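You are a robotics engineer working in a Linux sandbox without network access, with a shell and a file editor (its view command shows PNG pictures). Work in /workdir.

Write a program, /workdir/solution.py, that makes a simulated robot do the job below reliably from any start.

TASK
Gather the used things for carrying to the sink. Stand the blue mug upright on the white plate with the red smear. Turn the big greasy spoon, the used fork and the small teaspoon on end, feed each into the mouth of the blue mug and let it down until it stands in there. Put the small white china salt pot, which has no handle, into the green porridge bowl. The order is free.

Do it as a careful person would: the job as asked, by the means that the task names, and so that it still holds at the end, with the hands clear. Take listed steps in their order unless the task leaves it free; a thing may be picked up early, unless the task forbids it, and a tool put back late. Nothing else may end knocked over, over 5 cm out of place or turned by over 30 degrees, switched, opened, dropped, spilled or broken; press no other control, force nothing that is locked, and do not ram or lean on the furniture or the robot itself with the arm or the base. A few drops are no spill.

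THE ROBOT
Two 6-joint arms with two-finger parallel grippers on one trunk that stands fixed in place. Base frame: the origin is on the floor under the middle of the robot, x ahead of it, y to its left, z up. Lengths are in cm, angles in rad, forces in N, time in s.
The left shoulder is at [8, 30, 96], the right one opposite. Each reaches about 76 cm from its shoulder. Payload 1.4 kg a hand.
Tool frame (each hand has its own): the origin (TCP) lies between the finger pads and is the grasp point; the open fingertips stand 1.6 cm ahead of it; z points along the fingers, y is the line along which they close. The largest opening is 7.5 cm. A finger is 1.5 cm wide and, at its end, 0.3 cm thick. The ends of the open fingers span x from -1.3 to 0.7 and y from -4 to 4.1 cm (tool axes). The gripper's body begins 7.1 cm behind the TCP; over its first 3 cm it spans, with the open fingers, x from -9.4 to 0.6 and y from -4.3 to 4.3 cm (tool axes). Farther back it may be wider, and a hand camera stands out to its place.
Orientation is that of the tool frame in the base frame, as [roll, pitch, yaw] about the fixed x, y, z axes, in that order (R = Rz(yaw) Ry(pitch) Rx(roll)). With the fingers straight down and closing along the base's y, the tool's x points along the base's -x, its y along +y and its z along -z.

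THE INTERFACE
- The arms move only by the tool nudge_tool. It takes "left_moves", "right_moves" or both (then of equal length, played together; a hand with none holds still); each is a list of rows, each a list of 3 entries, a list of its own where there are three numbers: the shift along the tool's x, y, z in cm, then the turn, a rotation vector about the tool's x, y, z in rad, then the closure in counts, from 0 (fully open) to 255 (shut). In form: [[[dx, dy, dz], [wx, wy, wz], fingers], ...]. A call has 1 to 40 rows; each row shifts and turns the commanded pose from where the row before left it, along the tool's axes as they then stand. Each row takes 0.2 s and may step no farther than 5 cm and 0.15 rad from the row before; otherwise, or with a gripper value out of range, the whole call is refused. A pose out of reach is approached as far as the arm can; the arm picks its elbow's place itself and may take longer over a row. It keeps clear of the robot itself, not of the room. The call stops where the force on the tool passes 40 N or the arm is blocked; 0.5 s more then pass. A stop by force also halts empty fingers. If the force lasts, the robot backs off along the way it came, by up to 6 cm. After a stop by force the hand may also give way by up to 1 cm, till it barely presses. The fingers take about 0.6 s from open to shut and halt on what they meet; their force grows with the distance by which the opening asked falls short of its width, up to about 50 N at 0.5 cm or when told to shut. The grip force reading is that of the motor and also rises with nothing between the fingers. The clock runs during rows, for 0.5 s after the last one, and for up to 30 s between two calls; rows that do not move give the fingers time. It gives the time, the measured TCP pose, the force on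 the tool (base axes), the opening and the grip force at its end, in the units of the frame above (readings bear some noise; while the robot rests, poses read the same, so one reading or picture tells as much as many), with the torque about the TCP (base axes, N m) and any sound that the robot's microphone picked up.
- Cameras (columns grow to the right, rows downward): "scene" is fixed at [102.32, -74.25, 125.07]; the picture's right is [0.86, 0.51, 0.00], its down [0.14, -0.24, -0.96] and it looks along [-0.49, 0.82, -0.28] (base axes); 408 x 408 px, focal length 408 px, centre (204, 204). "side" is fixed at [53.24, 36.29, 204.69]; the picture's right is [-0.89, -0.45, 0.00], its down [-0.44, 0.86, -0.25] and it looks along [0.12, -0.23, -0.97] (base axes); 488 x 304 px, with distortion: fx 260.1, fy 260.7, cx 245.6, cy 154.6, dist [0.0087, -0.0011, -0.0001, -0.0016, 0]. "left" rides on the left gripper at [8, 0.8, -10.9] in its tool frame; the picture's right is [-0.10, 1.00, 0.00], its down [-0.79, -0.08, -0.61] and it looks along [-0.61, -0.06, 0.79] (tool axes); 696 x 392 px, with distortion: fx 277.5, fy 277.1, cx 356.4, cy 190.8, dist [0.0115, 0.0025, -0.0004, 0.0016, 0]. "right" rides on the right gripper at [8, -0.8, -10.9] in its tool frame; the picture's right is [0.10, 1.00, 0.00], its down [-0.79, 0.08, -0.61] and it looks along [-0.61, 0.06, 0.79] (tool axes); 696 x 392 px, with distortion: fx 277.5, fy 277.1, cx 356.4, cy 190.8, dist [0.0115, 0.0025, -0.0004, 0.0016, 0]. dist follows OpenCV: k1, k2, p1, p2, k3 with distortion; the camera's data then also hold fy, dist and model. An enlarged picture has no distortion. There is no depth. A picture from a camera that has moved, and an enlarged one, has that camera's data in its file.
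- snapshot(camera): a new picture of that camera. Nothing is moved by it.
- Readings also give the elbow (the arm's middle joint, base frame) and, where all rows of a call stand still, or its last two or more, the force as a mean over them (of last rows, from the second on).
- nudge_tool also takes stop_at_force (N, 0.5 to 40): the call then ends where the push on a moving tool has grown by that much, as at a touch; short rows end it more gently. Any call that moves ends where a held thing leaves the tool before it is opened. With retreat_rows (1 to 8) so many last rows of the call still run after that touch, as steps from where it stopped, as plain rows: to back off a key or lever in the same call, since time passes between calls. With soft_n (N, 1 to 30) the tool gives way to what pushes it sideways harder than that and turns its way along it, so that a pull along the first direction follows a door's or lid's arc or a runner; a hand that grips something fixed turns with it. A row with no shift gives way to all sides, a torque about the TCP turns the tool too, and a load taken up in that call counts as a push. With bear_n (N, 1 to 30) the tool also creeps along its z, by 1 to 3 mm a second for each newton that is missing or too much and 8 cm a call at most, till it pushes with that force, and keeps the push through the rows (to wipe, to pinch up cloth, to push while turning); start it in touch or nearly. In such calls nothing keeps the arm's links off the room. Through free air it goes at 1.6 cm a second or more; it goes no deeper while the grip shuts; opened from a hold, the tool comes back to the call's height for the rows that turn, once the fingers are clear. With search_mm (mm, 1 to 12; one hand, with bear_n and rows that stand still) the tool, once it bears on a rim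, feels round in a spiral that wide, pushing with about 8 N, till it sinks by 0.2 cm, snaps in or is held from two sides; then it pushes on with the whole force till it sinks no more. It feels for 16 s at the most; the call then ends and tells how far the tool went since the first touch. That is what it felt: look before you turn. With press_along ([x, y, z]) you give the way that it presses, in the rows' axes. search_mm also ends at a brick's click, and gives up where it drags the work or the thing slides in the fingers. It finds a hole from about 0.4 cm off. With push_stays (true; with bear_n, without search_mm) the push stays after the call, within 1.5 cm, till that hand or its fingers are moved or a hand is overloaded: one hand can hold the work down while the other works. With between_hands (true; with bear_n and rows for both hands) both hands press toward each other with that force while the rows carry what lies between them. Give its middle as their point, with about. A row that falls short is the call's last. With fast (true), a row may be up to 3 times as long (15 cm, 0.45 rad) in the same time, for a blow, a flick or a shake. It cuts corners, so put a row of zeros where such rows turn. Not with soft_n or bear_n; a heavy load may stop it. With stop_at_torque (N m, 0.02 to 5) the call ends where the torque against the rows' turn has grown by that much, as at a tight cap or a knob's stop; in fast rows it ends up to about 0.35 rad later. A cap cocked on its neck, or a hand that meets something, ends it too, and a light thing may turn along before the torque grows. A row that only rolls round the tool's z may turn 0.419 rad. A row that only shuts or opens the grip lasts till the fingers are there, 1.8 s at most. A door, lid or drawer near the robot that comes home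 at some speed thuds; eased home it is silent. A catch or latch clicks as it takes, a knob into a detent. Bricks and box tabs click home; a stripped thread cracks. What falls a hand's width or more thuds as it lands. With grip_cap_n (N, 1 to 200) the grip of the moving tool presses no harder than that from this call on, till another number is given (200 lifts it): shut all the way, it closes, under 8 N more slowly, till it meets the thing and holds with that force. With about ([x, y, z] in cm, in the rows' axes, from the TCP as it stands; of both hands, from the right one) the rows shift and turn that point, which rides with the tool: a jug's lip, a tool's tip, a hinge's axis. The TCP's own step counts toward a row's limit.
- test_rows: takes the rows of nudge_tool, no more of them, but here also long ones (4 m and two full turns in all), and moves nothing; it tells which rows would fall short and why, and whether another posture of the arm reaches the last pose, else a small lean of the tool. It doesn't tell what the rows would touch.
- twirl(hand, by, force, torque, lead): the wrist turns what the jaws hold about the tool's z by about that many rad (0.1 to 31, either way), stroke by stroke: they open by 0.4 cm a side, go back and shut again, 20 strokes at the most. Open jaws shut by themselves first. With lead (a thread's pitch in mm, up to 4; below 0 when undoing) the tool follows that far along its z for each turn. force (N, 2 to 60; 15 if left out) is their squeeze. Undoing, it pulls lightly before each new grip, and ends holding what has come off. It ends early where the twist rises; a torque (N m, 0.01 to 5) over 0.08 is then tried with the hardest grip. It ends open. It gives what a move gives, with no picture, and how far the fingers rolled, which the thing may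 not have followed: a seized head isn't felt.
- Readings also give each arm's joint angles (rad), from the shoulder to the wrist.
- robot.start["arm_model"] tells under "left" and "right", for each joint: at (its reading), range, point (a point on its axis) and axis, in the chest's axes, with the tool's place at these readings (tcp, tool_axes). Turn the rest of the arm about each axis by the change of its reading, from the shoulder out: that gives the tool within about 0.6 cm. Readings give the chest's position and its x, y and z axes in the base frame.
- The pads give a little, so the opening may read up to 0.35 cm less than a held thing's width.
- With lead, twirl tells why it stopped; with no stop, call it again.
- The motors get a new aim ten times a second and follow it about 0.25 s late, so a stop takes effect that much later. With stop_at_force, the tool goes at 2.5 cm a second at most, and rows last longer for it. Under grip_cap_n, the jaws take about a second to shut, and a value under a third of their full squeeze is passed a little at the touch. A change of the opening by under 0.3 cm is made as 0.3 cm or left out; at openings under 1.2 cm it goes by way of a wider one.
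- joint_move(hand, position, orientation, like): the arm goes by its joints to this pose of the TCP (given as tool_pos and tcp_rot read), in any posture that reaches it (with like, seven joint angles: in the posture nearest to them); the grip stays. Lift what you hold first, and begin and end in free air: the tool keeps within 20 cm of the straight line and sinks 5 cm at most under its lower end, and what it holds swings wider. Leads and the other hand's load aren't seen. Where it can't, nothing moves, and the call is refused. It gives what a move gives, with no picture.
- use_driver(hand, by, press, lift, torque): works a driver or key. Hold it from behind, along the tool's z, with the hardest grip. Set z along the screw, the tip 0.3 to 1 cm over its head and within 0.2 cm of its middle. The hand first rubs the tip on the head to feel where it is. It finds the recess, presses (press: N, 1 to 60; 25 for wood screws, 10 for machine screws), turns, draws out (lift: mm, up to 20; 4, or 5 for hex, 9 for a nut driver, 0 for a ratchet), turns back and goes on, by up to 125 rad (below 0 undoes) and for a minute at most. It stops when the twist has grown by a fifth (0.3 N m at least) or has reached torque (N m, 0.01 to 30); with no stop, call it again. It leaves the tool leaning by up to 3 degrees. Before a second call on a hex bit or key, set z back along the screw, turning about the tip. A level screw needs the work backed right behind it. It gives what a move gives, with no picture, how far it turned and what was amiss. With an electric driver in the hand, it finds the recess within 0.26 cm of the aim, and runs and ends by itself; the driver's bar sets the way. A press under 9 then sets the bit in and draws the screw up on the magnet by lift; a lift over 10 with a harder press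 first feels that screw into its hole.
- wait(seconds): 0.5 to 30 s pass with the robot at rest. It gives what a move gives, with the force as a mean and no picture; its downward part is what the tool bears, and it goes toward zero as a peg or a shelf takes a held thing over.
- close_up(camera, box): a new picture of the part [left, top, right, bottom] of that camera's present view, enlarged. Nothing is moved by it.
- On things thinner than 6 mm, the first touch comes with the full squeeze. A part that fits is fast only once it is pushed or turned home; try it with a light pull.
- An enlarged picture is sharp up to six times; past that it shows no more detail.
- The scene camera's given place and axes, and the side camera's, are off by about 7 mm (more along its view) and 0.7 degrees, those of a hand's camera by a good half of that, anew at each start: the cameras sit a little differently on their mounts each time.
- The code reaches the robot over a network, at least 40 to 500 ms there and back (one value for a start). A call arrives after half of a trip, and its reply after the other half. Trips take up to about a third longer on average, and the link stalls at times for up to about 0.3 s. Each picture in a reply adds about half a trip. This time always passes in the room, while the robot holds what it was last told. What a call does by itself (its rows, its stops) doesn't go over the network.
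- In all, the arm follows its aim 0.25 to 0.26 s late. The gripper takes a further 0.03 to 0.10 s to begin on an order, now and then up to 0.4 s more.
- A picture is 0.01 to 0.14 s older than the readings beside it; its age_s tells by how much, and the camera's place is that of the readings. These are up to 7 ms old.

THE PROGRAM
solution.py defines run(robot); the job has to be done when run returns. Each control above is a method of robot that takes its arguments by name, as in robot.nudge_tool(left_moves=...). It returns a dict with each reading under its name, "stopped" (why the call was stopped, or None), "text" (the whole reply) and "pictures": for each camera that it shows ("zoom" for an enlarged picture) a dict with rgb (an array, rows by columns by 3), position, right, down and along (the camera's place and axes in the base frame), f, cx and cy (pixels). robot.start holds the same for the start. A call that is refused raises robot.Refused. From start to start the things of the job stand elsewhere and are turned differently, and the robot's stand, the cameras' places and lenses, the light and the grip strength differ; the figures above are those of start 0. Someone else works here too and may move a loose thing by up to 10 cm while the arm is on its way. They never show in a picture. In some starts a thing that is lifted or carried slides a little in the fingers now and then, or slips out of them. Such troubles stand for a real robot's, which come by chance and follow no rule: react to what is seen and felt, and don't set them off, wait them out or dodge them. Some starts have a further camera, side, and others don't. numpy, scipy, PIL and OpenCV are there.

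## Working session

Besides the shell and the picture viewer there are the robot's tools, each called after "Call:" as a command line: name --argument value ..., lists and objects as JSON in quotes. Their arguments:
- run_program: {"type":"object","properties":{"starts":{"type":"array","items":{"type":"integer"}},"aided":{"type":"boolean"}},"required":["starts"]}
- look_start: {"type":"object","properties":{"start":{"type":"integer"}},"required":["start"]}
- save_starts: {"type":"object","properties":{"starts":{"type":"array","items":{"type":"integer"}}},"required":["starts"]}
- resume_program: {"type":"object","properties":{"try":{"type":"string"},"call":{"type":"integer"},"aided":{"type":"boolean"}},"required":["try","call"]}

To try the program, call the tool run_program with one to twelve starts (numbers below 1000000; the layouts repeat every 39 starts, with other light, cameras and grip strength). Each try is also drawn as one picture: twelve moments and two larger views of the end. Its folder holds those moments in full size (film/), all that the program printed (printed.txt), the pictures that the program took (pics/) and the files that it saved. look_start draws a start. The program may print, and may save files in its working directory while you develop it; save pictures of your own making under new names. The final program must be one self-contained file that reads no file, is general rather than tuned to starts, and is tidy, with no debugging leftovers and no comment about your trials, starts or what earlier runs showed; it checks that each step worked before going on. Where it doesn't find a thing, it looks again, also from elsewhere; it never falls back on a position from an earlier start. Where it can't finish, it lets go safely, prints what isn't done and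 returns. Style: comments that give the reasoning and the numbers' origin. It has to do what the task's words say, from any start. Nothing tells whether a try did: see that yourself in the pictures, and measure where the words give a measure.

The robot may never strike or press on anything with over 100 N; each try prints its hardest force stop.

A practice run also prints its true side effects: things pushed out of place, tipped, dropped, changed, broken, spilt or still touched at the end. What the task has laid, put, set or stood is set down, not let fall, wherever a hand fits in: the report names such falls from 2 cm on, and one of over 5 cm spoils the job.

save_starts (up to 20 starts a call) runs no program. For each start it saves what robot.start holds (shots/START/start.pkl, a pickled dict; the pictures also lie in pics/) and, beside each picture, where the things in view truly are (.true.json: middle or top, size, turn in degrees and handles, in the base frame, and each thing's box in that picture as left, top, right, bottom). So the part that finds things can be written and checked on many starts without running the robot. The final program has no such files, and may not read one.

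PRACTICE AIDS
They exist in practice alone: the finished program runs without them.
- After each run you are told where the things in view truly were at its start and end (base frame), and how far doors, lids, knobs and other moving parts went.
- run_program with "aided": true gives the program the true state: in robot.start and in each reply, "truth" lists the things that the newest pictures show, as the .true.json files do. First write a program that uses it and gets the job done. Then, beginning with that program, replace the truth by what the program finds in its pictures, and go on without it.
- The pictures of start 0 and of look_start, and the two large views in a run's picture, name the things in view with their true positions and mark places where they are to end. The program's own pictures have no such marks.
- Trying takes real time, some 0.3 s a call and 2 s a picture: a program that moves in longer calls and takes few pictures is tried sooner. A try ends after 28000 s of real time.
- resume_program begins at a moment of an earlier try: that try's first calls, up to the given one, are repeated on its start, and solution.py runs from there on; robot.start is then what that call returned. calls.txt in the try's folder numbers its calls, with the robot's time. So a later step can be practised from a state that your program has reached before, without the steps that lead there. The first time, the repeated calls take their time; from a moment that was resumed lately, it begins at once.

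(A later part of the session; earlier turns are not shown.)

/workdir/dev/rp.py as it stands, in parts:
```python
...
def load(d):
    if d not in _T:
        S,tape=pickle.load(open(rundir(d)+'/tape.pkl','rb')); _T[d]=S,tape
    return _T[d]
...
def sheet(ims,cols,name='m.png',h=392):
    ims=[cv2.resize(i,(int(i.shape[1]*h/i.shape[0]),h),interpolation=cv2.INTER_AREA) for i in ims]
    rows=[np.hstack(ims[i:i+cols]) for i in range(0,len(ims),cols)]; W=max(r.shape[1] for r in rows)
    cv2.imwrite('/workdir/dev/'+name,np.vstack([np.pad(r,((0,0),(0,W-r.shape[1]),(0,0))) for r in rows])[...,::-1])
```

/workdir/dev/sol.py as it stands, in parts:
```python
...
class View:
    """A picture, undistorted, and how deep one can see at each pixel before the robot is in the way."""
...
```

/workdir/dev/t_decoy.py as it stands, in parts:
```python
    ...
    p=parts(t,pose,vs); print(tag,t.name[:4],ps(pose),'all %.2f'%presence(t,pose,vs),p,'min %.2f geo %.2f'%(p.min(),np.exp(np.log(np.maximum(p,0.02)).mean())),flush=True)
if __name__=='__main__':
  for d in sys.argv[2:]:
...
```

View /workdir/dev/m412.png

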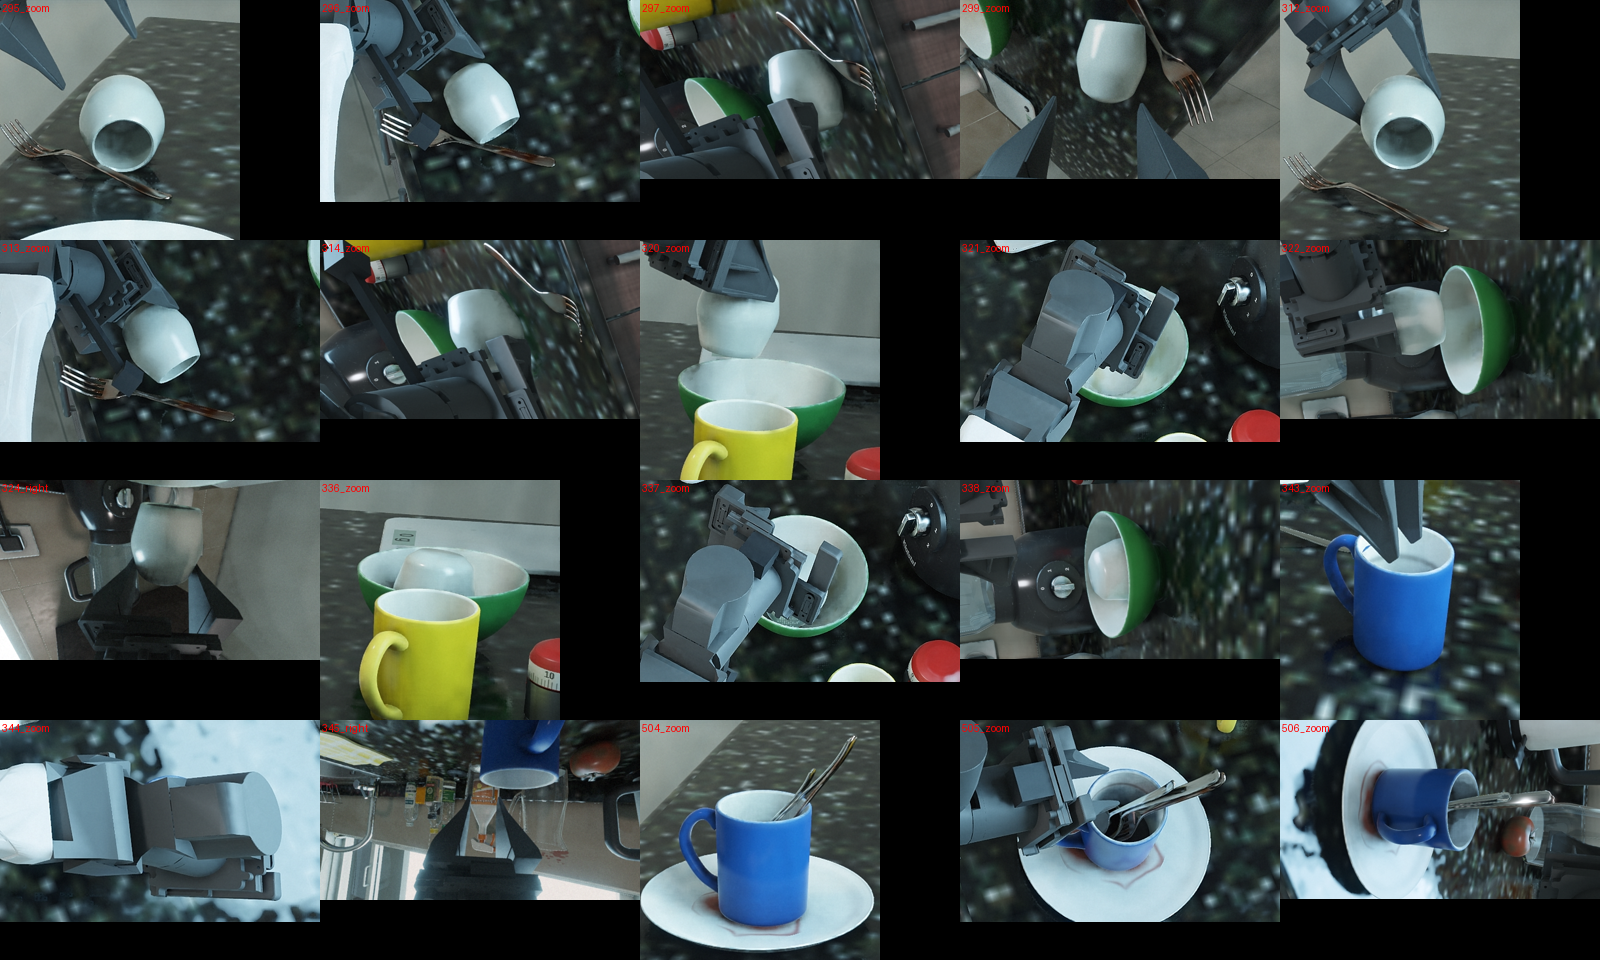

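```bash
cd /workdir; cp -r parts bak/parts_j; cp solution.py bak/solution_031.py; cat dev/wrap.py; cat dev/exp9.py dev/exp7.py; cat dev/rp.py; cat dev/tr.py; cat dev/lg; ls dev
```

```text
# ======== development wrapper ========
import pickle, time, traceback, os
LOG = open('log.txt', 'w', buffering=1)
np.set_printoptions(suppress=True, linewidth=200)
def log(*a):
    print(*[np.round(x, 2) if isinstance(x, (float, np.ndarray, np.floating)) else x for x in a], file=LOG)
class Recorder:
    def __init__(self, robot, drop=(), start=None, offset=0):
        self.robot, self.Refused, self.tape, self.truth, self.offset = robot, robot.Refused, [], {}, offset
        start = start or robot.start
        self.start = dict(start, offset=offset); self.start['pictures'] = {k: v for k, v in start['pictures'].items() if k not in drop}
        self.note(robot.start)
    def note(self, r):
        for t in r.get('truth') or []: self.truth[t['name']] = t
    def __getattr__(self, name):
        def call(**k):
            if len(self.tape) > 750: raise RuntimeError('call budget')
            try: r = getattr(self.robot, name)(**k)
            except self.Refused as e:
                log('   REFUSED', name, e); self.tape.append((name, k, {})); raise
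            self.tape.append((name, k, dict(r, pictures={c: dict(p, rgb=cv2.imencode('.png', p['rgb'])[1]) for c, p in r.get('pictures', {}).items()}))); self.note(r)
            odd = [l[:150] for l in r['text'].split('\n') if ':' not in l[:24] and 'joints allow' not in l and name == 'nudge_tool']
            if odd or r['stopped']: log('   !!', self.n(), r['stopped'], odd)
            return r
        return call
    def n(self): return len(self.tape) + self.offset
    def save(self):
        pickle.dump((self.start, self.tape), open('tape.pkl', 'wb'))
ALL = {t.name: t for t in VESSELS + CUTLERY}
NAMES = {MUG:'used mug',PLATE:'used side plate',BOWL:'porridge bowl',POT:'china salt pot',COFFEE:'mug of coffee',SPOON:'greasy spoon',FORK:'used fork',TEASPOON:'teaspoon'}
def ps(p): return '[%.2f %.2f %.2f y%.0f t%.1f]' % (*p.p, np.degrees(p.yaw), np.degrees(p.tilt))
def fmt(x):
    if isinstance(x, Pose): return ps(x) if x.p.ndim == 1 else 'poses'
    if hasattr(x, 'name'): return x.name
    if isinstance(x, type): return x.__name__
    if isinstance(x, (tuple, list)): return '(' + ' '.join(fmt(y) for y in x[:6]) + ')'
    if isinstance(x, dict): return '{' + ' '.join(fmt(k) + ':' + fmt(v) for k, v in x.items()) + '}'
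    if isinstance(x, (float, np.floating)): return '%.2f' % x
    if isinstance(x, np.ndarray): return str(np.round(x, 2)) if x.size < 10 else 'arr'
    if isinstance(x, View): return x.source.name[:2]
    if isinstance(x, (int, str, bool, np.bool_)) or x is None: return str(x)
    return type(x).__name__
DEPTH = [0]; REC = [None]
def traced(cls, *names, after=None):
    for name in names:
        def make(f, name):
            def g(self, *a, **k):
                d = '  ' * DEPTH[0]; DEPTH[0] += 1; n0 = REC[0].n()
                try: r = f(self, *a, **k)
                except Setback as e:
                    log(d + '%d %s%s SETBACK %s' % (n0, name, fmt(a), e)); raise
                finally: DEPTH[0] -= 1
                log(d + '%d-%d %s%s%s %s' % (n0, REC[0].n(), name, fmt(a), '' if r is None else ' -> ' + fmt(r), after(self, *a) if after else ''))
                return r
            return g
        if hasattr(cls, name): setattr(cls, name, make(getattr(cls, name), name))
def checkpoint(w, tag=''):
    skip = ('link', 'arms', 'cameras', 'places')
    def enc(x):
        if isinstance(x, Pose): return ('P', np.array(x.p), np.array(x.R))
        if isinstance(x, (Vessel, Cutlery)): return ('T', x.name)
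        if isinstance(x, type): return ('C', x.__name__)
        if isinstance(x, dict): return ('D', [(enc(k), enc(v)) for k, v in x.items()])
        if isinstance(x, (list, set)): return ('L' if isinstance(x, list) else 'S', [enc(v) for v in x])
        return ('V', x)
    st = dict(w=enc({k: v for k, v in vars(w).items() if k not in skip}), start=REC[0].start, n=REC[0].n(), readings={k: v for k, v in w.link.readings.items() if k != 'pictures'},
              src={s.name: enc({k: v for k, v in vars(s).items() if k not in ('link', 'overview')}) for s in w.arms + w.cameras})
    pickle.dump(st, open('ck_%d.pkl' % REC[0].n(), 'wb')); log('CHECKPOINT', REC[0].n(), tag)
def restore(robot, path):
    st = pickle.load(open(path, 'rb'))
    def dec(x):
        return {'P': lambda: Pose(x[1], x[2]), 'T': lambda: ALL[x[1]], 'C': lambda: globals()[x[1]], 'D': lambda: {dec(k): dec(v) for k, v in x[1]}, 'L': lambda: [dec(v) for v in x[1]], 'S': lambda: {dec(v) for v in x[1]}, 'V': lambda: x[1]}[x[0]]()
    REC[0] = rec = Recorder(robot, start=st['start'], offset=st['n']); w = Job(rec); vars(w).update(dec(st['w']))
    for s in w.arms + w.cameras: vars(s).update(dec(st['src'][s.name]))
    w.link.readings = st['readings']
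    return w
MID = {MUG: (1.9, 0, 4.72), COFFEE: (1.9, 0, 4.72), PLATE: (0, 0, 1), BOWL: (0, 0, 3.4), POT: (0, 0, 3.7), FORK: (0, 0, 1.1), SPOON: (0, 0, .9), TEASPOON: (0, 0, .7)}
def truth_of(thing, pose=None):
    t = REC[0].truth.get(NAMES[thing])
    if t and pose: return 'ERR %s y%s t%s' % ((pose(np.array([MID[thing]]))[0] - t['centre']).round(1), t['yaw'], t.get('tilt'))
    return '' if not t else 'TRUE %s y%s t%s' % (t['centre'], t['yaw'], t.get('tilt'))
traced(Arm, 'touch_down', after=lambda s, *a: 'at %s gap %.2f' % (ps(s.pose), s.gap))
traced(Arm, 'settle', after=lambda s, goal, *a: 'off %s %.1f' % ((s.pose.p - goal.p).round(2), np.degrees(norm((s.pose.inv() * goal).turn()))))
def _fim(self, thing, way, views, before=(), f=Job.find_in_mug):
    QUIET[0] = 1; f(self, thing, way, views, before); QUIET[0] = 0
    if thing in self.in_mug:
        p = self.poses[MUG] * self.in_mug[thing]; log('  ' * DEPTH[0] + 'in mug %.2f before %.2f' % (_presence0(thing, p, views), _presence0(thing, p, before)), truth_of(thing, p))
    else: log('NOT IN MUG', thing.name, truth_of(thing))
Job.find_in_mug = _fim; _presence0 = presence
traced(Job, 'plan_grasp', 'plan_draw', 'take_hold', 'draw_mug', 'finish', 'plan_slide', 'plan_rest', 'pick_up', 'put_in', 'lay_aside', 'seek', 'watch', 'withdraw', 'recover')
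traced(Job, 'plan_homing')
traced(Job, 'survey', after=lambda s: fmt(s.poses) + ' missing ' + fmt(list(s.missing)))
traced(Job, 'lower', after=lambda s, arm, *a: 'gap %.2f' % arm.gap)
LAST = [0]
def _presence(shape, pose, views, f=presence):
    LAST[0] = r = f(shape, pose, views)
    if not QUIET[0]: log('  ' * DEPTH[0] + 'presence', shape.name, ps(pose), r, ' '.join('%s:%.2f' % (v.source.name[:2], f(shape, pose, [v])) for v in views) if len(views) < 5 else '', truth_of(shape, pose))
    return r
presence = _presence; QUIET = [0]
traced(Job, 'measure_load', after=lambda s, arm, v: 'grasp p%s r%s gap %.2f' % (arm.grasp.p.round(2), np.degrees(arm.grasp.turn()).round(), arm.gap))
def _bring(self, thing, misses, f=Job.bring):
    checkpoint(self, thing.name); f(self, thing, misses)
    log('BROUGHT', thing.name, self.is_home(thing), 't', self.link.readings['t'], truth_of(thing), )
Job.bring = _bring
_print = print
def print(*a, **k):
    _print(*a, **k)
    if not k: _print('PRINT', *a, file=LOG)
_run = run
def run(robot):
    t0 = time.time()
    try:
        if RESUME: restore(robot, RESUME).work()
        else:
            REC[0] = Recorder(robot, drop=DROP); _run(REC[0])
    except Exception:
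        log(traceback.format_exc()); _print('CRASH')
    log('END', REC[0].n(), 'calls', time.time() - t0, 's real', time.process_time(), 's cpu'); REC[0].save()
RESUME, DROP = None, ()
RESUME='/workdir/runs/017_start90/ck_377.pkl'
RANDOM.random(777)
log(os.getcwd())
def run(robot, f=run):
    global DROP
    if int(robot.start['pictures']['scene']['rgb'].sum()) % 2: DROP = ('side',)
    log('DROP', DROP); f(robot)
"""offline replay from a checkpoint: at(d, n) gives a Job as at checkpoint <= n and the views since"""
import os,sys,glob,pickle,time
src=open('/workdir/dev/sol.py').read()+open('/workdir/dev/wrap.py').read().replace("open('log.txt', 'w', buffering=1)","open(os.devnull,'w')")
exec(compile(src,'sol.py','exec'))
np.set_printoptions(suppress=True,linewidth=200,precision=2)
_T={}
def rundir(d):
    return d if os.path.isdir(d) else glob.glob(f'/workdir/runs/{d}*')[0]
def load(d):
    if d not in _T:
        S,tape=pickle.load(open(rundir(d)+'/tape.pkl','rb')); _T[d]=S,tape
    return _T[d]
def decoded(r):
    for p in r.get('pictures',{}).values():
        if p['rgb'].ndim<3: p['rgb']=cv2.imdecode(p['rgb'],cv2.IMREAD_COLOR)
    return r
class Player:
    class Refused(Exception): pass
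    def __init__(s,S): s.start=S; s.next=None
    def snapshot(s,**k): return s.next
    def close_up(s,**k): return s.next
def job(d,n):
    cks=[int(f.split('_')[-1][:-4]) for f in glob.glob(rundir(d)+'/ck_*.pkl')]
    c=max([x for x in cks if x<=n] or [min(cks)])
    S,tape=load(d); P=Player(S); w=restore(P,rundir(d)+f'/ck_{c}.pkl'); w.link.robot=P; w.d=d
    return w
def entry(w,n):
    S,tape=load(w.d); return tape[n-1-S.get('offset',0)]
def goto(w,n):
    S,tape=load(w.d); w.truth={}
    for name,k,r in tape[:n-S.get('offset',0)]:
        if 't' in r: w.link.readings=r
        for t in r.get('truth') or []: w.truth[t['name']]=t
def view(w,n):
    goto(w,n); name,k,r=entry(w,n); w.link.robot.next=decoded(r)
    v=w.take({x.name:x for x in w.arms+w.cameras}[k['camera']],k.get('box')); v.index=n; return v
def true(w,thing):
    t=w.truth[NAMES[thing]]; a=np.radians(t['yaw']); c=np.array(t['centre'])
    if thing in(MUG,COFFEE): c=c-1.9*np.array([np.cos(a),np.sin(a),0])
    return standing(c,90,a)
def draw(im,v,segs,col=(255,0,0),k=1):
    for a,b in v.project(segs):
        if abs(a).max()<5000 and abs(b).max()<5000: cv2.line(im,tuple(((a+.5)*k*16-8).astype(int)),tuple(((b+.5)*k*16-8).astype(int)),col,1,cv2.LINE_AA,4)
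def overlay(v,items,k=1,mask=True):
    im=cv2.resize(v.rgb,None,fx=k,fy=k,interpolation=cv2.INTER_CUBIC)
    if mask:
        m=cv2.resize(v.free,None,fx=k,fy=k,interpolation=0); im[(m==0)&(cv2.dilate(m,np.ones((3,3)))>0)]=(255,0,255)
    for th,p,col in items:
        o=th.outline(p.inv()(v.pose.p[None])[0]); s=v.shows(th,p(o.mean(1))); draw(im,v,p(o[s].reshape(-1,3)).reshape(-1,2,3),col,k)
    return im
def sheet(ims,cols,name='m.png',h=392):
    ims=[cv2.resize(i,(int(i.shape[1]*h/i.shape[0]),h),interpolation=cv2.INTER_AREA) for i in ims]
    rows=[np.hstack(ims[i:i+cols]) for i in range(0,len(ims),cols)]; W=max(r.shape[1] for r in rows)
    cv2.imwrite('/workdir/dev/'+name,np.vstack([np.pad(r,((0,0),(0,W-r.shape[1]),(0,0))) for r in rows])[...,::-1])
"""tr.py run thing from to arm: truth and readings per call"""
from rp import *
d,name,a,b,an=sys.argv[1:6]; a,b=int(a),int(b); w=job(d,a); arm=[x for x in w.arms if x.name==an][0]
last=None
for n in range(a,b+1):
    goto(w,n); nm,k,r=entry(w,n); t=[t for t in r.get('truth') or [] if t['name']==name]
    rows=k.get(an+'_moves')
    if nm=='nudge_tool' and not rows: continue
    print(n,nm[:5],k.get('camera',''),len(rows) if rows else '',ps(arm.pose),'gap %.2f gf %.0f'%(arm.gap,arm.reading('grip_force')),np.array(arm.reading('contact_force')).round(), (t[0]['centre'],t[0]['yaw'],t[0]['tilt']) if t else '', r.get('stopped') or '')
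#!/bin/bash
# lg run from to : terse log between line numbers
sed -n "${2:-1},${3:-999}p" /workdir/runs/$1*/log.txt | grep -v -e 'watch(' -e 'CHECKPOINT' -e 'plan_slide.*\[0. 0. 0.\]' -e ' put_in(.*) $' -e ' pick_up(.*) $' ${4:+-e "$4"} | sed -E 's/settle\([^)]*\)/settle/; s/plan_homing\(([a-z]*)[^)]*\) -> \(([0-9.]*) \[[^]]*\]/plan_homing(\1) \2/; s/measure_load\([^)]*\)\)/measure_load/; s/ +/ /g' | cut -c1-200
build.sh
common.py
dry0.txt
dry1.txt
e.py
e1.py
e2.py
e3.py
e4.py
ed1.py
ed2.py
ed3.py
exp10.py
exp2.py
exp3.py
exp4.py
exp5.py
exp6.py
exp7.py
exp8.py
exp9.py
fit0.py
gauge.pkl
gauge2.pkl
gauge3.pkl
im3.txt
kin0.py
lg
m.png
m0.png
m1.png
m2.png
m3.png
m412.png
mock.py
mont.py
moved.py
o0.txt
o1
o1.txt
o2
p1.py
p2.py
rect.py
reg0.py
rp.py
sol.py
sub.py
t1.py
t2.py
t_91.py
t_a.py
t_b.py
t_cal.py
t_clut.py
t_decoy.py
t_dry.py
t_edges.py
t_fallen.py
t_fing.py
t_fing2.py
t_fing3.py
t_flip.py
t_gauge.py
t_gauge2.py
t_gauge3.py
t_gauge4.py
t_im.py
t_im2.py
t_im3.py
t_im4.py
t_j.py
t_lean.py
t_line.py
t_low.py
t_plan.py
t_pot.py
t_rake.py
t_rake2.py
t_short.py
t_show.py
t_slips.py
t_start.py
t_stone.py
t_stood.py
t_stood2.py
t_stood3.py
t_track.py
t_wide.py
tape.py
tidy1.py
tidy2.py
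tr.py
unused.py
wrap.py
```

```bash
cd /workdir; ls runs | tr '\n' ' '; echo; ls runs/030_start170 | head -30; cat runs/031_start412/pics/295_zoom.json; df -h /workdir | tail -1
```

```text
003_start1 004_start1 004_start13 005_start1 005_start24 006_start0 006_start22 006_start26 007_start0 007_start22 007_start26 008_start12 008_start26 008_start38 008_start4 008_start7 009_start26 010_start26 011_start26 011_start4 012_start41 012_start49 012_start50 012_start51 012_start61 012_start77 013_start51 014_start0 014_start10 014_start38 016_start100 016_start107 016_start108 016_start110 016_start114 016_start81 016_start84 016_start88 016_start89 016_start90 016_start91 016_start95 017_start100 017_start107 017_start116 017_start39 017_start42 017_start46 017_start57 017_start69 017_start75 017_start81 017_start88 017_start90 018_start42 019_start42 020_start42 021_start42 022_start116 023_start90 024_start90 025_start90 026_start117 026_start120 026_start122 026_start125 026_start126 026_start131 026_start133 026_start137 026_start138 026_start140 026_start142 026_start144 027_start129 027_start145 027_start147 027_start148 027_start150 027_start151 027_start152 027_start153 027_start154 027_start155 027_start156 027_start159 028_start163 028_start166 028_start168 028_start174 028_start177 028_start183 028_start187 028_start192 028_start193 028_start194 028_start195 028_start198 029_start116 029_start160 029_start161 029_start183 029_start81 029_start90 030_start162 030_start164 030_start165 030_start167 030_start169 030_start170 030_start172 030_start173 030_start176 030_start237 030_start276 030_start315 031_start400 031_start401 031_start402 031_start403 031_start404 031_start406 031_start407 031_start408 031_start410 031_start411 031_start412 031_start413 
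calls.txt
ck_129.pkl
ck_159.pkl
ck_224.pkl
ck_261.pkl
ck_310.pkl
ck_327.pkl
ck_44.pkl
ck_86.pkl
film
film.png
log.txt
pics
printed.txt
solution.py
tape.pkl
{"position": [-2.63, -123.84, 134.9], "right": [0.8721, -0.4892, 0.0], "down": [-0.1775, -0.3164, -0.9319], "along": [0.4559, 0.8127, -0.3628], "f": 2555.0, "cx": 206.6, "cy": 307.3, "age_s": 0.091}/dev/vda        252G   14G   68G  17% /
```

```bash
cd /workdir/dev; cat t_pot.py | head -40; cd ../runs; grep -H 'presence salt pot' 0[12]*/log.txt 030*/log.txt | grep -E ' t([4-9][0-9]|1[0-9][0-9])\.[0-9]\]|t([4-9][0-9]|1[0-9][0-9])(\.[0-9]+)?$' | sed -E 's/ +/ /g; s#/log.txt: presence salt pot##' | cut -c1-170
```

```text
from t_cal import *
o=[]
for d in ['008_start26','008_start7','008_start4']:
    w,views=surveyed(d); T=truth(int(d.split('start')[1])%39)
    pl=vec(*grid(np.arange(0.,95),np.arange(-105.,105)),90); c=colour_score(POT,pl,views).reshape(95,210)
    im=np.repeat((c*255).astype(np.uint8)[...,None],3,2); im=cv2.resize(im,None,fx=4,fy=4,interpolation=0)
    tp=true_pose(POT,T); cv2.circle(im,(int((tp.p[1]+105.5)*4),int((tp.p[0]+.5)*4)),14,(255,0,0),1)
    for p in w.stone: cv2.circle(im,(int((p[1]+105.5)*4),int((p[0]+.5)*4)),1,(0,255,0),-1)
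    print(c.max(),colour_score(POT,tp.p[None],views)); o.append(im)
    for a in w.arms: print((a.error/a.ERROR_SIZE).round(1))
save('m0.png',np.vstack(o))
016_start81 [49.00 50.43 90.00 y0 t0.0] 0.29 ERR [-1.4 -0.6 0.2] y-44.0 t79
016_start81 [49.40 50.48 90.00 y0 t0.0] 0.24 ERR [-1. -0.5 0.2] y-44.0 t79
016_start81 [49.13 50.46 90.00 y0 t0.0] 0.25 ERR [-1.3 -0.5 0.2] y-44.0 t79
016_start81 [50.75 50.96 90.00 y0 t0.0] 0.26 ERR [ 0.4 -0. 0.2] y-44.0 t79
016_start81 [49.44 50.20 90.00 y0 t0.0] 0.32 ERR [-1. -0.8 0.2] y-44.0 t79
016_start81 [49.90 51.50 90.03 y0 t0.0] 0.16 sc:0.11 si:0.28 ri:0.15 ERR [-0.5 0.5 0.2] y-44.0 t79
016_start81 [49.36 50.22 90.00 y0 t0.0] 0.24 ERR [-1. -0.8 0.2] y-44.0 t79
016_start81 [49.33 50.26 90.00 y0 t0.0] 0.27 ERR [-1.1 -0.7 0.2] y-44.0 t79
016_start81 [49.39 50.12 90.00 y0 t0.0] 0.21 ERR [-1. -0.9 0.2] y-44.0 t79
016_start81 [49.37 50.23 90.00 y0 t0.0] 0.25 ERR [-1. -0.8 0.2] y-44.0 t79
016_start81 [49.38 50.48 90.00 y0 t0.0] 0.21 ERR [-1. -0.5 0.2] y-44.0 t79
016_start81 [49.42 50.18 90.00 y0 t0.0] 0.23 ERR [-1. -0.8 0.2] y-44.0 t79
016_start81 [49.58 50.40 90.00 y0 t0.0] 0.2 ERR [-0.8 -0.6 0.2] y-44.0 t79
016_start81 [50.69 51.02 90.00 y0 t0.0] 0.27 ERR [0.3 0. 0.2] y-44.0 t79
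016_start81 [50.32 51.00 90.00 y0 t0.0] 0.4 ERR [-0.1 -0. 0.2] y-44.0 t79
016_start81 [49.49 50.79 89.51 y0 t0.0] 0.15 sc:0.12 si:0.21 ri:0.16 ERR [-0.9 -0.2 -0.3] y-44.0 t79
016_start81 [50.76 51.00 90.00 y0 t0.0] 0.24 ERR [0.4 0. 0.2] y-44.0 t79
016_start81 [49.41 50.45 90.00 y0 t0.0] 0.26 ERR [-1. -0.6 0.2] y-44.0 t79
016_start81 [49.81 50.63 90.00 y0 t0.0] 0.31 ERR [-0.6 -0.4 0.2] y-44.0 t79
016_start81 [49.65 50.70 89.50 y0 t0.0] 0.13 sc:0.12 si:0.22 ri:0.10 ERR [-0.7 -0.3 -0.3] y-44.0 t79
016_start81 [49.62 49.95 90.00 y0 t0.0] 0.28 ERR [-0.8 -1.1 0.2] y-44.0 t79
016_start81 [50.71 50.97 90.00 y0 t0.0] 0.25 ERR [ 0.3 -0. 0.2] y-44.0 t79
016_start81 [49.39 50.54 90.00 y0 t0.0] 0.3 ERR [-1. -0.5 0.2] y-44.0 t79
016_start81 [50.75 50.95 89.76 y0 t0.0] 0.16 sc:0.12 si:0.23 ri:0.14 ERR [ 0.3 -0.1 -0. ] y-44.0 t79
016_start81 [50.76 50.98 90.00 y0 t0.0] 0.25 ERR [ 0.4 -0. 0.2] y-44.0 t79
016_start81 [50.74 50.96 90.00 y0 t0.0] 0.25 ERR [ 0.3 -0. 0.2] y-44.0 t79
016_start81 [76.21 42.73 90.80 y0 t0.0] 0.19 ERR [25.8 -8.3 1. ] y-44.0 t79
016_start90 [7.67 63.05 90.00 y0 t0.0] 0.25 ERR [0.9 0.3 0.2] y47.0 t79
016_start90 [7.89 62.81 90.00 y0 t0.0] 0.25 ERR [1.1 0.1 0.2] y47.0 t79
016_start90 [7.62 63.04 90.00 y0 t0.0] 0.34 ERR [0.8 0.3 0.2] y47.0 t79
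016_start90 [7.82 62.87 90.25 y0 t0.0] 0.15 sc:0.14 si:0.16 ri:0.15 ERR [1. 0.2 0.5] y47.0 t79
016_start90 [7.93 62.82 90.00 y0 t0.0] 0.27 ERR [1.1 0.1 0.2] y47.0 t79
016_start90 [8.92 60.91 90.21 y0 t0.0] 0.15 sc:0.10 si:0.12 le:0.20 ri:0.13 ERR [ 2.1 -1.8 0.4] y47.0 t79
016_start90 [7.59 63.03 90.00 y0 t0.0] 0.29 ERR [0.8 0.3 0.2] y47.0 t79
016_start90 [8.37 62.46 90.55 y0 t0.0] 0.16 sc:0.15 si:0.15 le:0.14 ri:0.18 ERR [ 1.6 -0.2 0.7] y47.0 t79
016_start90 [8.05 62.64 90.00 y0 t0.0] 0.26 sc:0.16 si:0.21 le:0.32 le:0.23 ERR [ 1.3 -0.1 0.2] y47.0 t79
016_start90 [8.13 62.56 90.24 y0 t0.0] 0.14 sc:0.15 si:0.15 ri:0.13 ERR [ 1.3 -0.1 0.4] y47.0 t79
016_start90 [7.10 63.20 90.00 y0 t0.0] 0.26 ERR [0.3 0.5 0.2] y47.0 t79
016_start90 [7.85 62.88 90.00 y0 t0.0] 0.25 ERR [1. 0.2 0.2] y47.0 t79
016_start90 [7.86 62.92 90.00 y0 t0.0] 0.4 ERR [1.1 0.2 0.2] y47.0 t79
016_start90 [8.29 62.51 90.44 y0 t0.0] 0.14 sc:0.15 si:0.15 le:0.17 ri:0.10 ERR [ 1.5 -0.2 0.6] y47.0 t79
016_start90 [7.87 62.99 90.00 y0 t0.0] 0.24 ERR [1.1 0.3 0.2] y47.0 t79
016_start90 [7.86 62.91 90.00 y0 t0.0] 0.34 ERR [1.1 0.2 0.2] y47.0 t79
016_start90 [8.12 62.59 90.54 y0 t0.0] 0.15 sc:0.16 si:0.16 le:0.21 ri:0.09 ERR [ 1.3 -0.1 0.7] y47.0 t79
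016_start90 [8.09 62.65 90.00 y0 t0.0] 0.26 ERR [ 1.3 -0.1 0.2] y47.0 t79
016_start90 [7.94 62.84 90.00 y0 t0.0] 0.31 ERR [1.1 0.1 0.2] y47.0 t79
016_start90 [7.81 62.95 90.48 y0 t0.0] 0.14 sc:0.14 si:0.15 ri:0.14 ERR [1. 0.2 0.7] y47.0 t79
016_start90 [7.81 62.80 90.00 y0 t0.0] 0.27 ERR [1. 0.1 0.2] y47.0 t79
016_start90 [7.87 62.82 90.49 y0 t0.0] 0.16 sc:0.15 si:0.14 le:0.20 ri:0.13 ERR [1.1 0.1 0.7] y47.0 t79
017_start116 [68.74 -9.32 92.99 y22 t77.1] 0.76 ERR [-0.7 -0.6 0.3] y132.0 t79
017_start116 [68.78 -9.32 93.40 y19 t83.5] 0.72 ERR [-0.5 -0.7 0.3] y132.0 t79
017_start116 [68.77 -9.35 93.13 y21 t79.1] 0.73 ERR [-0.6 -0.7 0.3] y132.0 t79
017_start116 [68.88 -9.30 93.09 y20 t82.2] 0.71 ERR [-0.5 -0.6 0.1] y132.0 t79
017_start116 [68.91 -9.35 93.26 y22 t80.6] 0.8 ERR [-0.5 -0.6 0.4] y132.0 t79
017_start116 [68.82 -9.25 93.08 y22 t76.4] 0.74 ERR [-0.6 -0.5 0.4] y132.0 t79
017_start116 [68.89 -9.33 93.28 y21 t81.5] 0.82 ERR [-0.5 -0.6 0.3] y132.0 t79
017_start116 [69.02 -9.33 92.94 y22 t77.3] 0.74 ERR [-0.4 -0.6 0.3] y132.0 t79
022_start116 [68.81 -9.49 93.00 y22 t79.8] 0.78 ERR [-0.6 -0.7 0.2] y132.0 t79
022_start116 [68.63 -9.45 93.24 y22 t79.8] 0.68 sc:0.48 si:0.83 le:0.63 ri:0.80 ERR [-0.8 -0.7 0.4] y132.0 t79
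022_start116 [68.63 -9.51 93.38 y21 t79.8] 0.65 sc:0.40 si:0.80 le:0.69 ri:0.67 ERR [-0.8 -0.8 0.5] y132.0 t79
022_start116 [68.79 -9.40 96.38 y25 t80.5] 0.41 sc:0.36 si:0.49 le:0.57 ri:0.34 ERR [-0.6 -0.6 0.6] y134.0 t78
022_start116 [68.78 -9.60 95.89 y44 t80.6] 0.41 sc:0.40 si:0.69 le:0.48 ri:0.31 ERR [-0.7 -0.5 0.1] y134.0 t78
022_start116 [55.95 -26.44 92.94 y85 t79.8] 0.43 sc:0.49 si:0.87 le:0.59 ri:0.23 ERR [-0.7 -0.5 0.2] y-171.0 t79
022_start116 [55.91 -26.31 92.92 y85 t79.8] 0.62 sc:0.59 si:0.80 le:0.54 ri:0.61 ERR [-0.7 -0.4 0.2] y-171.0 t79
022_start116 [55.99 -26.33 93.14 y85 t79.8] 0.57 sc:0.57 si:0.79 le:0.39 ri:0.57 ERR [-0.6 -0.4 0.4] y-171.0 t79
022_start116 [56.05 -26.29 95.55 y90 t77.3] 0.47 sc:0.48 si:0.67 le:0.39 ri:0.42 ERR [-0.5 -0.5 0.4] y-170.0 t79
027_start155 [85.20 -31.40 93.60 y69 t79.6] 0.38 ERR [ 23. -23.9 0.6] y-179.0 t0
027_start155 [86.46 -31.02 93.15 y76 t79.8] 0.29 ERR [ 23.9 -23.4 0.1] y-179.0 t0
027_start155 [84.73 -31.63 93.67 y68 t77.1] 0.32 ERR [ 22.6 -24.2 0.8] y-179.0 t0
027_start155 [85.34 -31.56 93.96 y74 t80.1] 0.28 ERR [ 22.8 -24. 0.9] y-179.0 t0
027_start155 [84.50 -31.85 93.55 y63 t77.9] 0.28 ERR [ 22.7 -24.5 0.6] y-179.0 t0
027_start155 [86.82 -30.25 93.75 y83 t81.9] 0.37 ERR [ 23.7 -22.5 0.6] y-179.0 t0
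028_start183 [65.45 2.44 93.76 y-21 t79.4] 0.28 ERR [ 58.2 -14.7 86.3] y46.0 t104
028_start183 [65.53 2.51 93.65 y-22 t78.8] 0.29 ERR [ 58.3 -14.7 86.3] y46.0 t104
028_start183 [65.86 2.64 94.16 y-29 t82.0] 0.37 ERR [ 58.4 -15. 86.6] y46.0 t104
028_start183 [65.95 2.64 94.21 y-29 t83.5] 0.37 ERR [ 58.6 -14.9 86.5] y46.0 t104
028_start183 [65.04 1.07 94.42 y-36 t82.0] 0.22 sc:0.09 le:0.31 ri:0.21 ERR [ 57.4 -16.9 86.8] y46.0 t104
028_start183 [69.61 -9.32 93.59 y61 t79.2] 0.23 ERR [ 60.8 -22. 86.2] y46.0 t104
028_start183 [56.41 16.66 92.92 y10 t79.4] 0.31 ERR [49.4 1.5 85.5] y46.0 t104
028_start183 [57.06 17.35 92.05 y3 t79.0] 0.34 ERR [50.1 1.8 84.7] y46.0 t104
028_start183 [56.96 17.30 92.13 y5 t81.6] 0.36 ERR [50. 1.8 84.6] y46.0 t104
028_start183 [57.57 17.29 91.89 y6 t79.0] 0.12 sc:0.09 le:0.09 ri:0.19 ERR [50.6 1.9 84.5] y46.0 t104
028_start183 [56.44 16.40 92.87 y8 t77.0] 0.23 ERR [49.4 1.1 85.6] y46.0 t104
028_start183 [56.50 16.55 93.29 y3 t81.8] 0.23 ERR [49.6 0.9 85.7] y46.0 t104
028_start183 [56.43 16.72 92.67 y9 t77.7] 0.37 ERR [49.4 1.5 85.4] y46.0 t104
028_start183 [56.37 17.25 92.54 y1 t79.1] 0.33 ERR [49.4 1.5 85.1] y46.0 t104
028_start183 [57.89 16.48 92.97 y6 t77.7] 0.13 sc:0.13 le:0.10 ri:0.17 ERR [50.9 1. 85.7] y46.0 t104
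028_start183 [59.48 14.54 91.81 y88 t73.4] 0.32 ERR [49. 2.3 84.8] y46.0 t104
028_start183 [56.26 17.36 92.78 y-0 t77.3] 0.29 ERR [49.3 1.5 85.5] y46.0 t104
028_start183 [59.50 14.43 91.91 y88 t73.4] 0.11 sc:0.08 le:0.16 ri:0.06 ERR [49. 2.2 84.9] y46.0 t104
028_start183 [56.45 17.23 91.78 y5 t73.2] 0.24 ERR [49.4 1.7 84.7] y46.0 t104
028_start183 [56.63 17.10 92.09 y8 t80.5] 0.27 ERR [49.6 1.8 84.6] y46.0 t104
028_start183 [56.68 17.19 92.07 y5 t79.7] 0.29 ERR [49.7 1.7 84.6] y46.0 t104
028_start183 [59.32 14.17 92.57 y84 t76.9] 0.27 ERR [49.1 2. 85.3] y46.0 t104
028_start183 [58.02 17.37 92.01 y8 t79.7] 0.14 sc:0.22 le:0.08 ri:0.19 ERR [51. 2.1 84.6] y46.0 t104
028_start183 [56.35 17.23 92.53 y5 t76.0] 0.26 ERR [49.3 1.8 85.3] y46.0 t104
028_start183 [56.30 17.27 92.73 y3 t77.6] 0.25 ERR [49.3 1.7 85.4] y46.0 t104
028_start183 [56.47 17.38 91.97 y5 t79.5] 0.36 ERR [49.5 1.9 84.5] y46.0 t104
028_start183 [56.46 17.40 92.09 y4 t81.3] 0.35 ERR [49.5 1.9 84.6] y46.0 t104
028_start183 [57.98 17.73 91.82 y3 t79.5] 0.12 sc:0.11 le:0.08 ri:0.18 ERR [51. 2.1 84.4] y46.0 t104
028_start183 [56.27 18.04 92.72 y5 t78.8] 0.2 ERR [49.3 2.6 85.3] y46.0 t104
028_start183 [55.73 27.44 92.86 y4 t79.1] 0.22 ERR [48.8 11.9 85.5] y46.0 t104
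028_start183 [58.79 14.48 93.10 y99 t89.0] 0.3 ERR [48.9 2.3 85.1] y46.0 t104
028_start183 [56.64 16.57 92.85 y9 t80.0] 0.31 ERR [49.6 1.4 85.4] y46.0 t104
028_start183 [58.68 14.41 93.26 y101 t89.0] 0.17 sc:0.12 le:0.19 ri:0.18 ERR [48.7 2.3 85.2] y46.0 t104
028_start183 [59.18 13.68 93.21 y92 t79.1] 0.34 ERR [48.4 1.5 85.8] y46.0 t104
028_start183 [59.06 13.63 93.40 y91 t79.6] 0.36 ERR [48.4 1.5 86. ] y46.0 t104
028_start183 [59.37 13.96 93.00 y91 t79.1] 0.17 sc:0.07 le:0.21 ri:0.16 ERR [48.7 1.8 85.6] y46.0 t104
028_start198 [38.09 70.90 92.73 y-109 t77.2] 0.35 sc:0.35 le:0.00 le:0.00 ri:0.01 ERR [-7.7 11.5 -0.2] y28.0 t0
```

```bash
cd /workdir/dev; cat > t_mouth.py <<'E'
from rp import *
import json
from PIL import Image
class Src:
    def __init__(s,n): s.name=n
    def camera_pose(s,g): return g
def pv(run,name):
    j=json.load(open(f'/workdir/runs/{run}/pics/{name}.json')); j['rgb']=np.array(Image.open(f'/workdir/runs/{run}/pics/{name}.png').convert('RGB'))
    return View(Src(name),j)
if __name__=='__main__':
    ims=[]
    for run,names in (('031_start412','109_zoom 110_zoom 111_zoom 113_zoom 190_zoom 191_zoom 192_zoom 193_zoom 195_zoom 196_zoom 197_zoom 198_zoom 268_zoom 269_zoom 270_zoom 271_zoom 290_zoom 291_zoom 292_zoom 293_zoom 215_zoom 216_zoom 217_zoom 218_right'),):
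        for n in names.split():
            v=pv(run,n); im=v.rgb.copy(); im=cv2.resize(im,(int(im.shape[1]*230/im.shape[0]),230)); cv2.putText(im,n,(2,14),0,0.5,(255,0,0),1); ims.append(im)
    sheet(ims,4,'m.png',230)
E
OMP_NUM_THREADS=1 python3 t_mouth.py
```

```text
(no output)
```

View /workdir/dev/m.png

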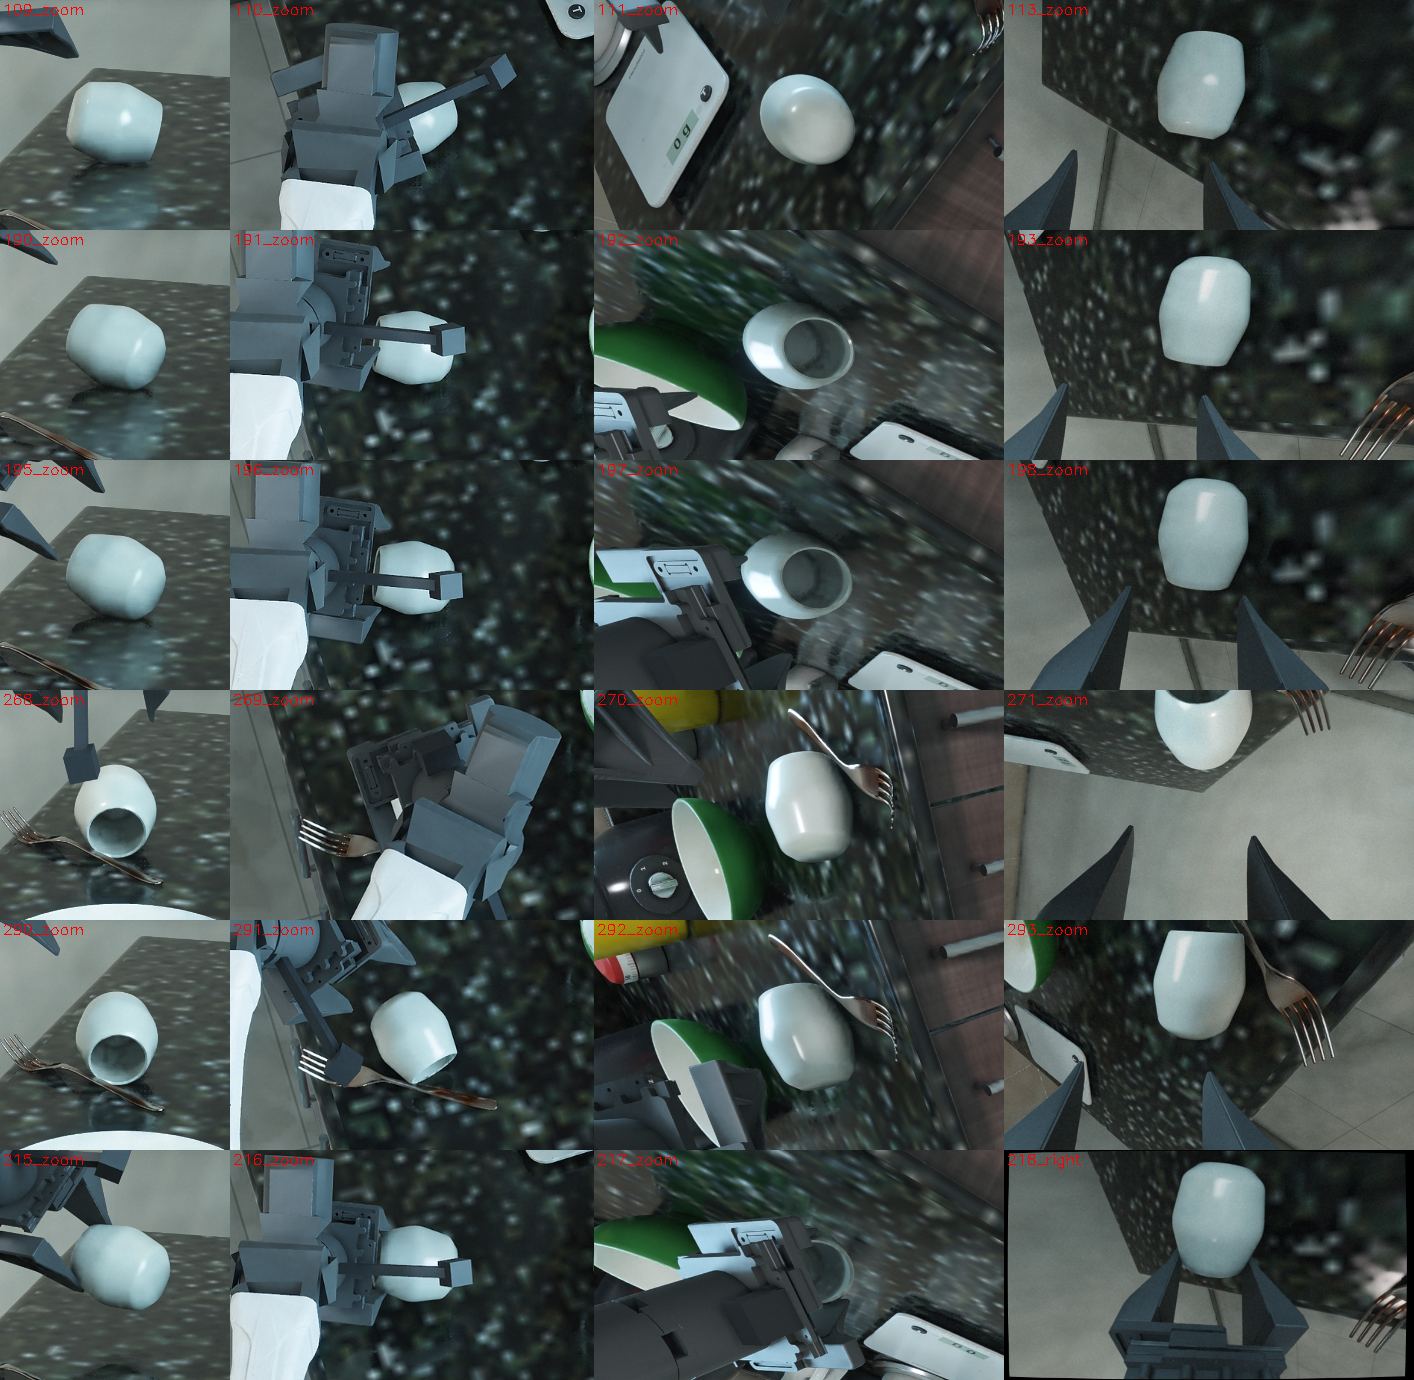

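Call:
save_starts --starts '[412]'

```text
shots/412: start.pkl, pics/000_scene.true.json, pics/000_right.true.json, pics/000_left.true.json, pics/000_side.true.json
```

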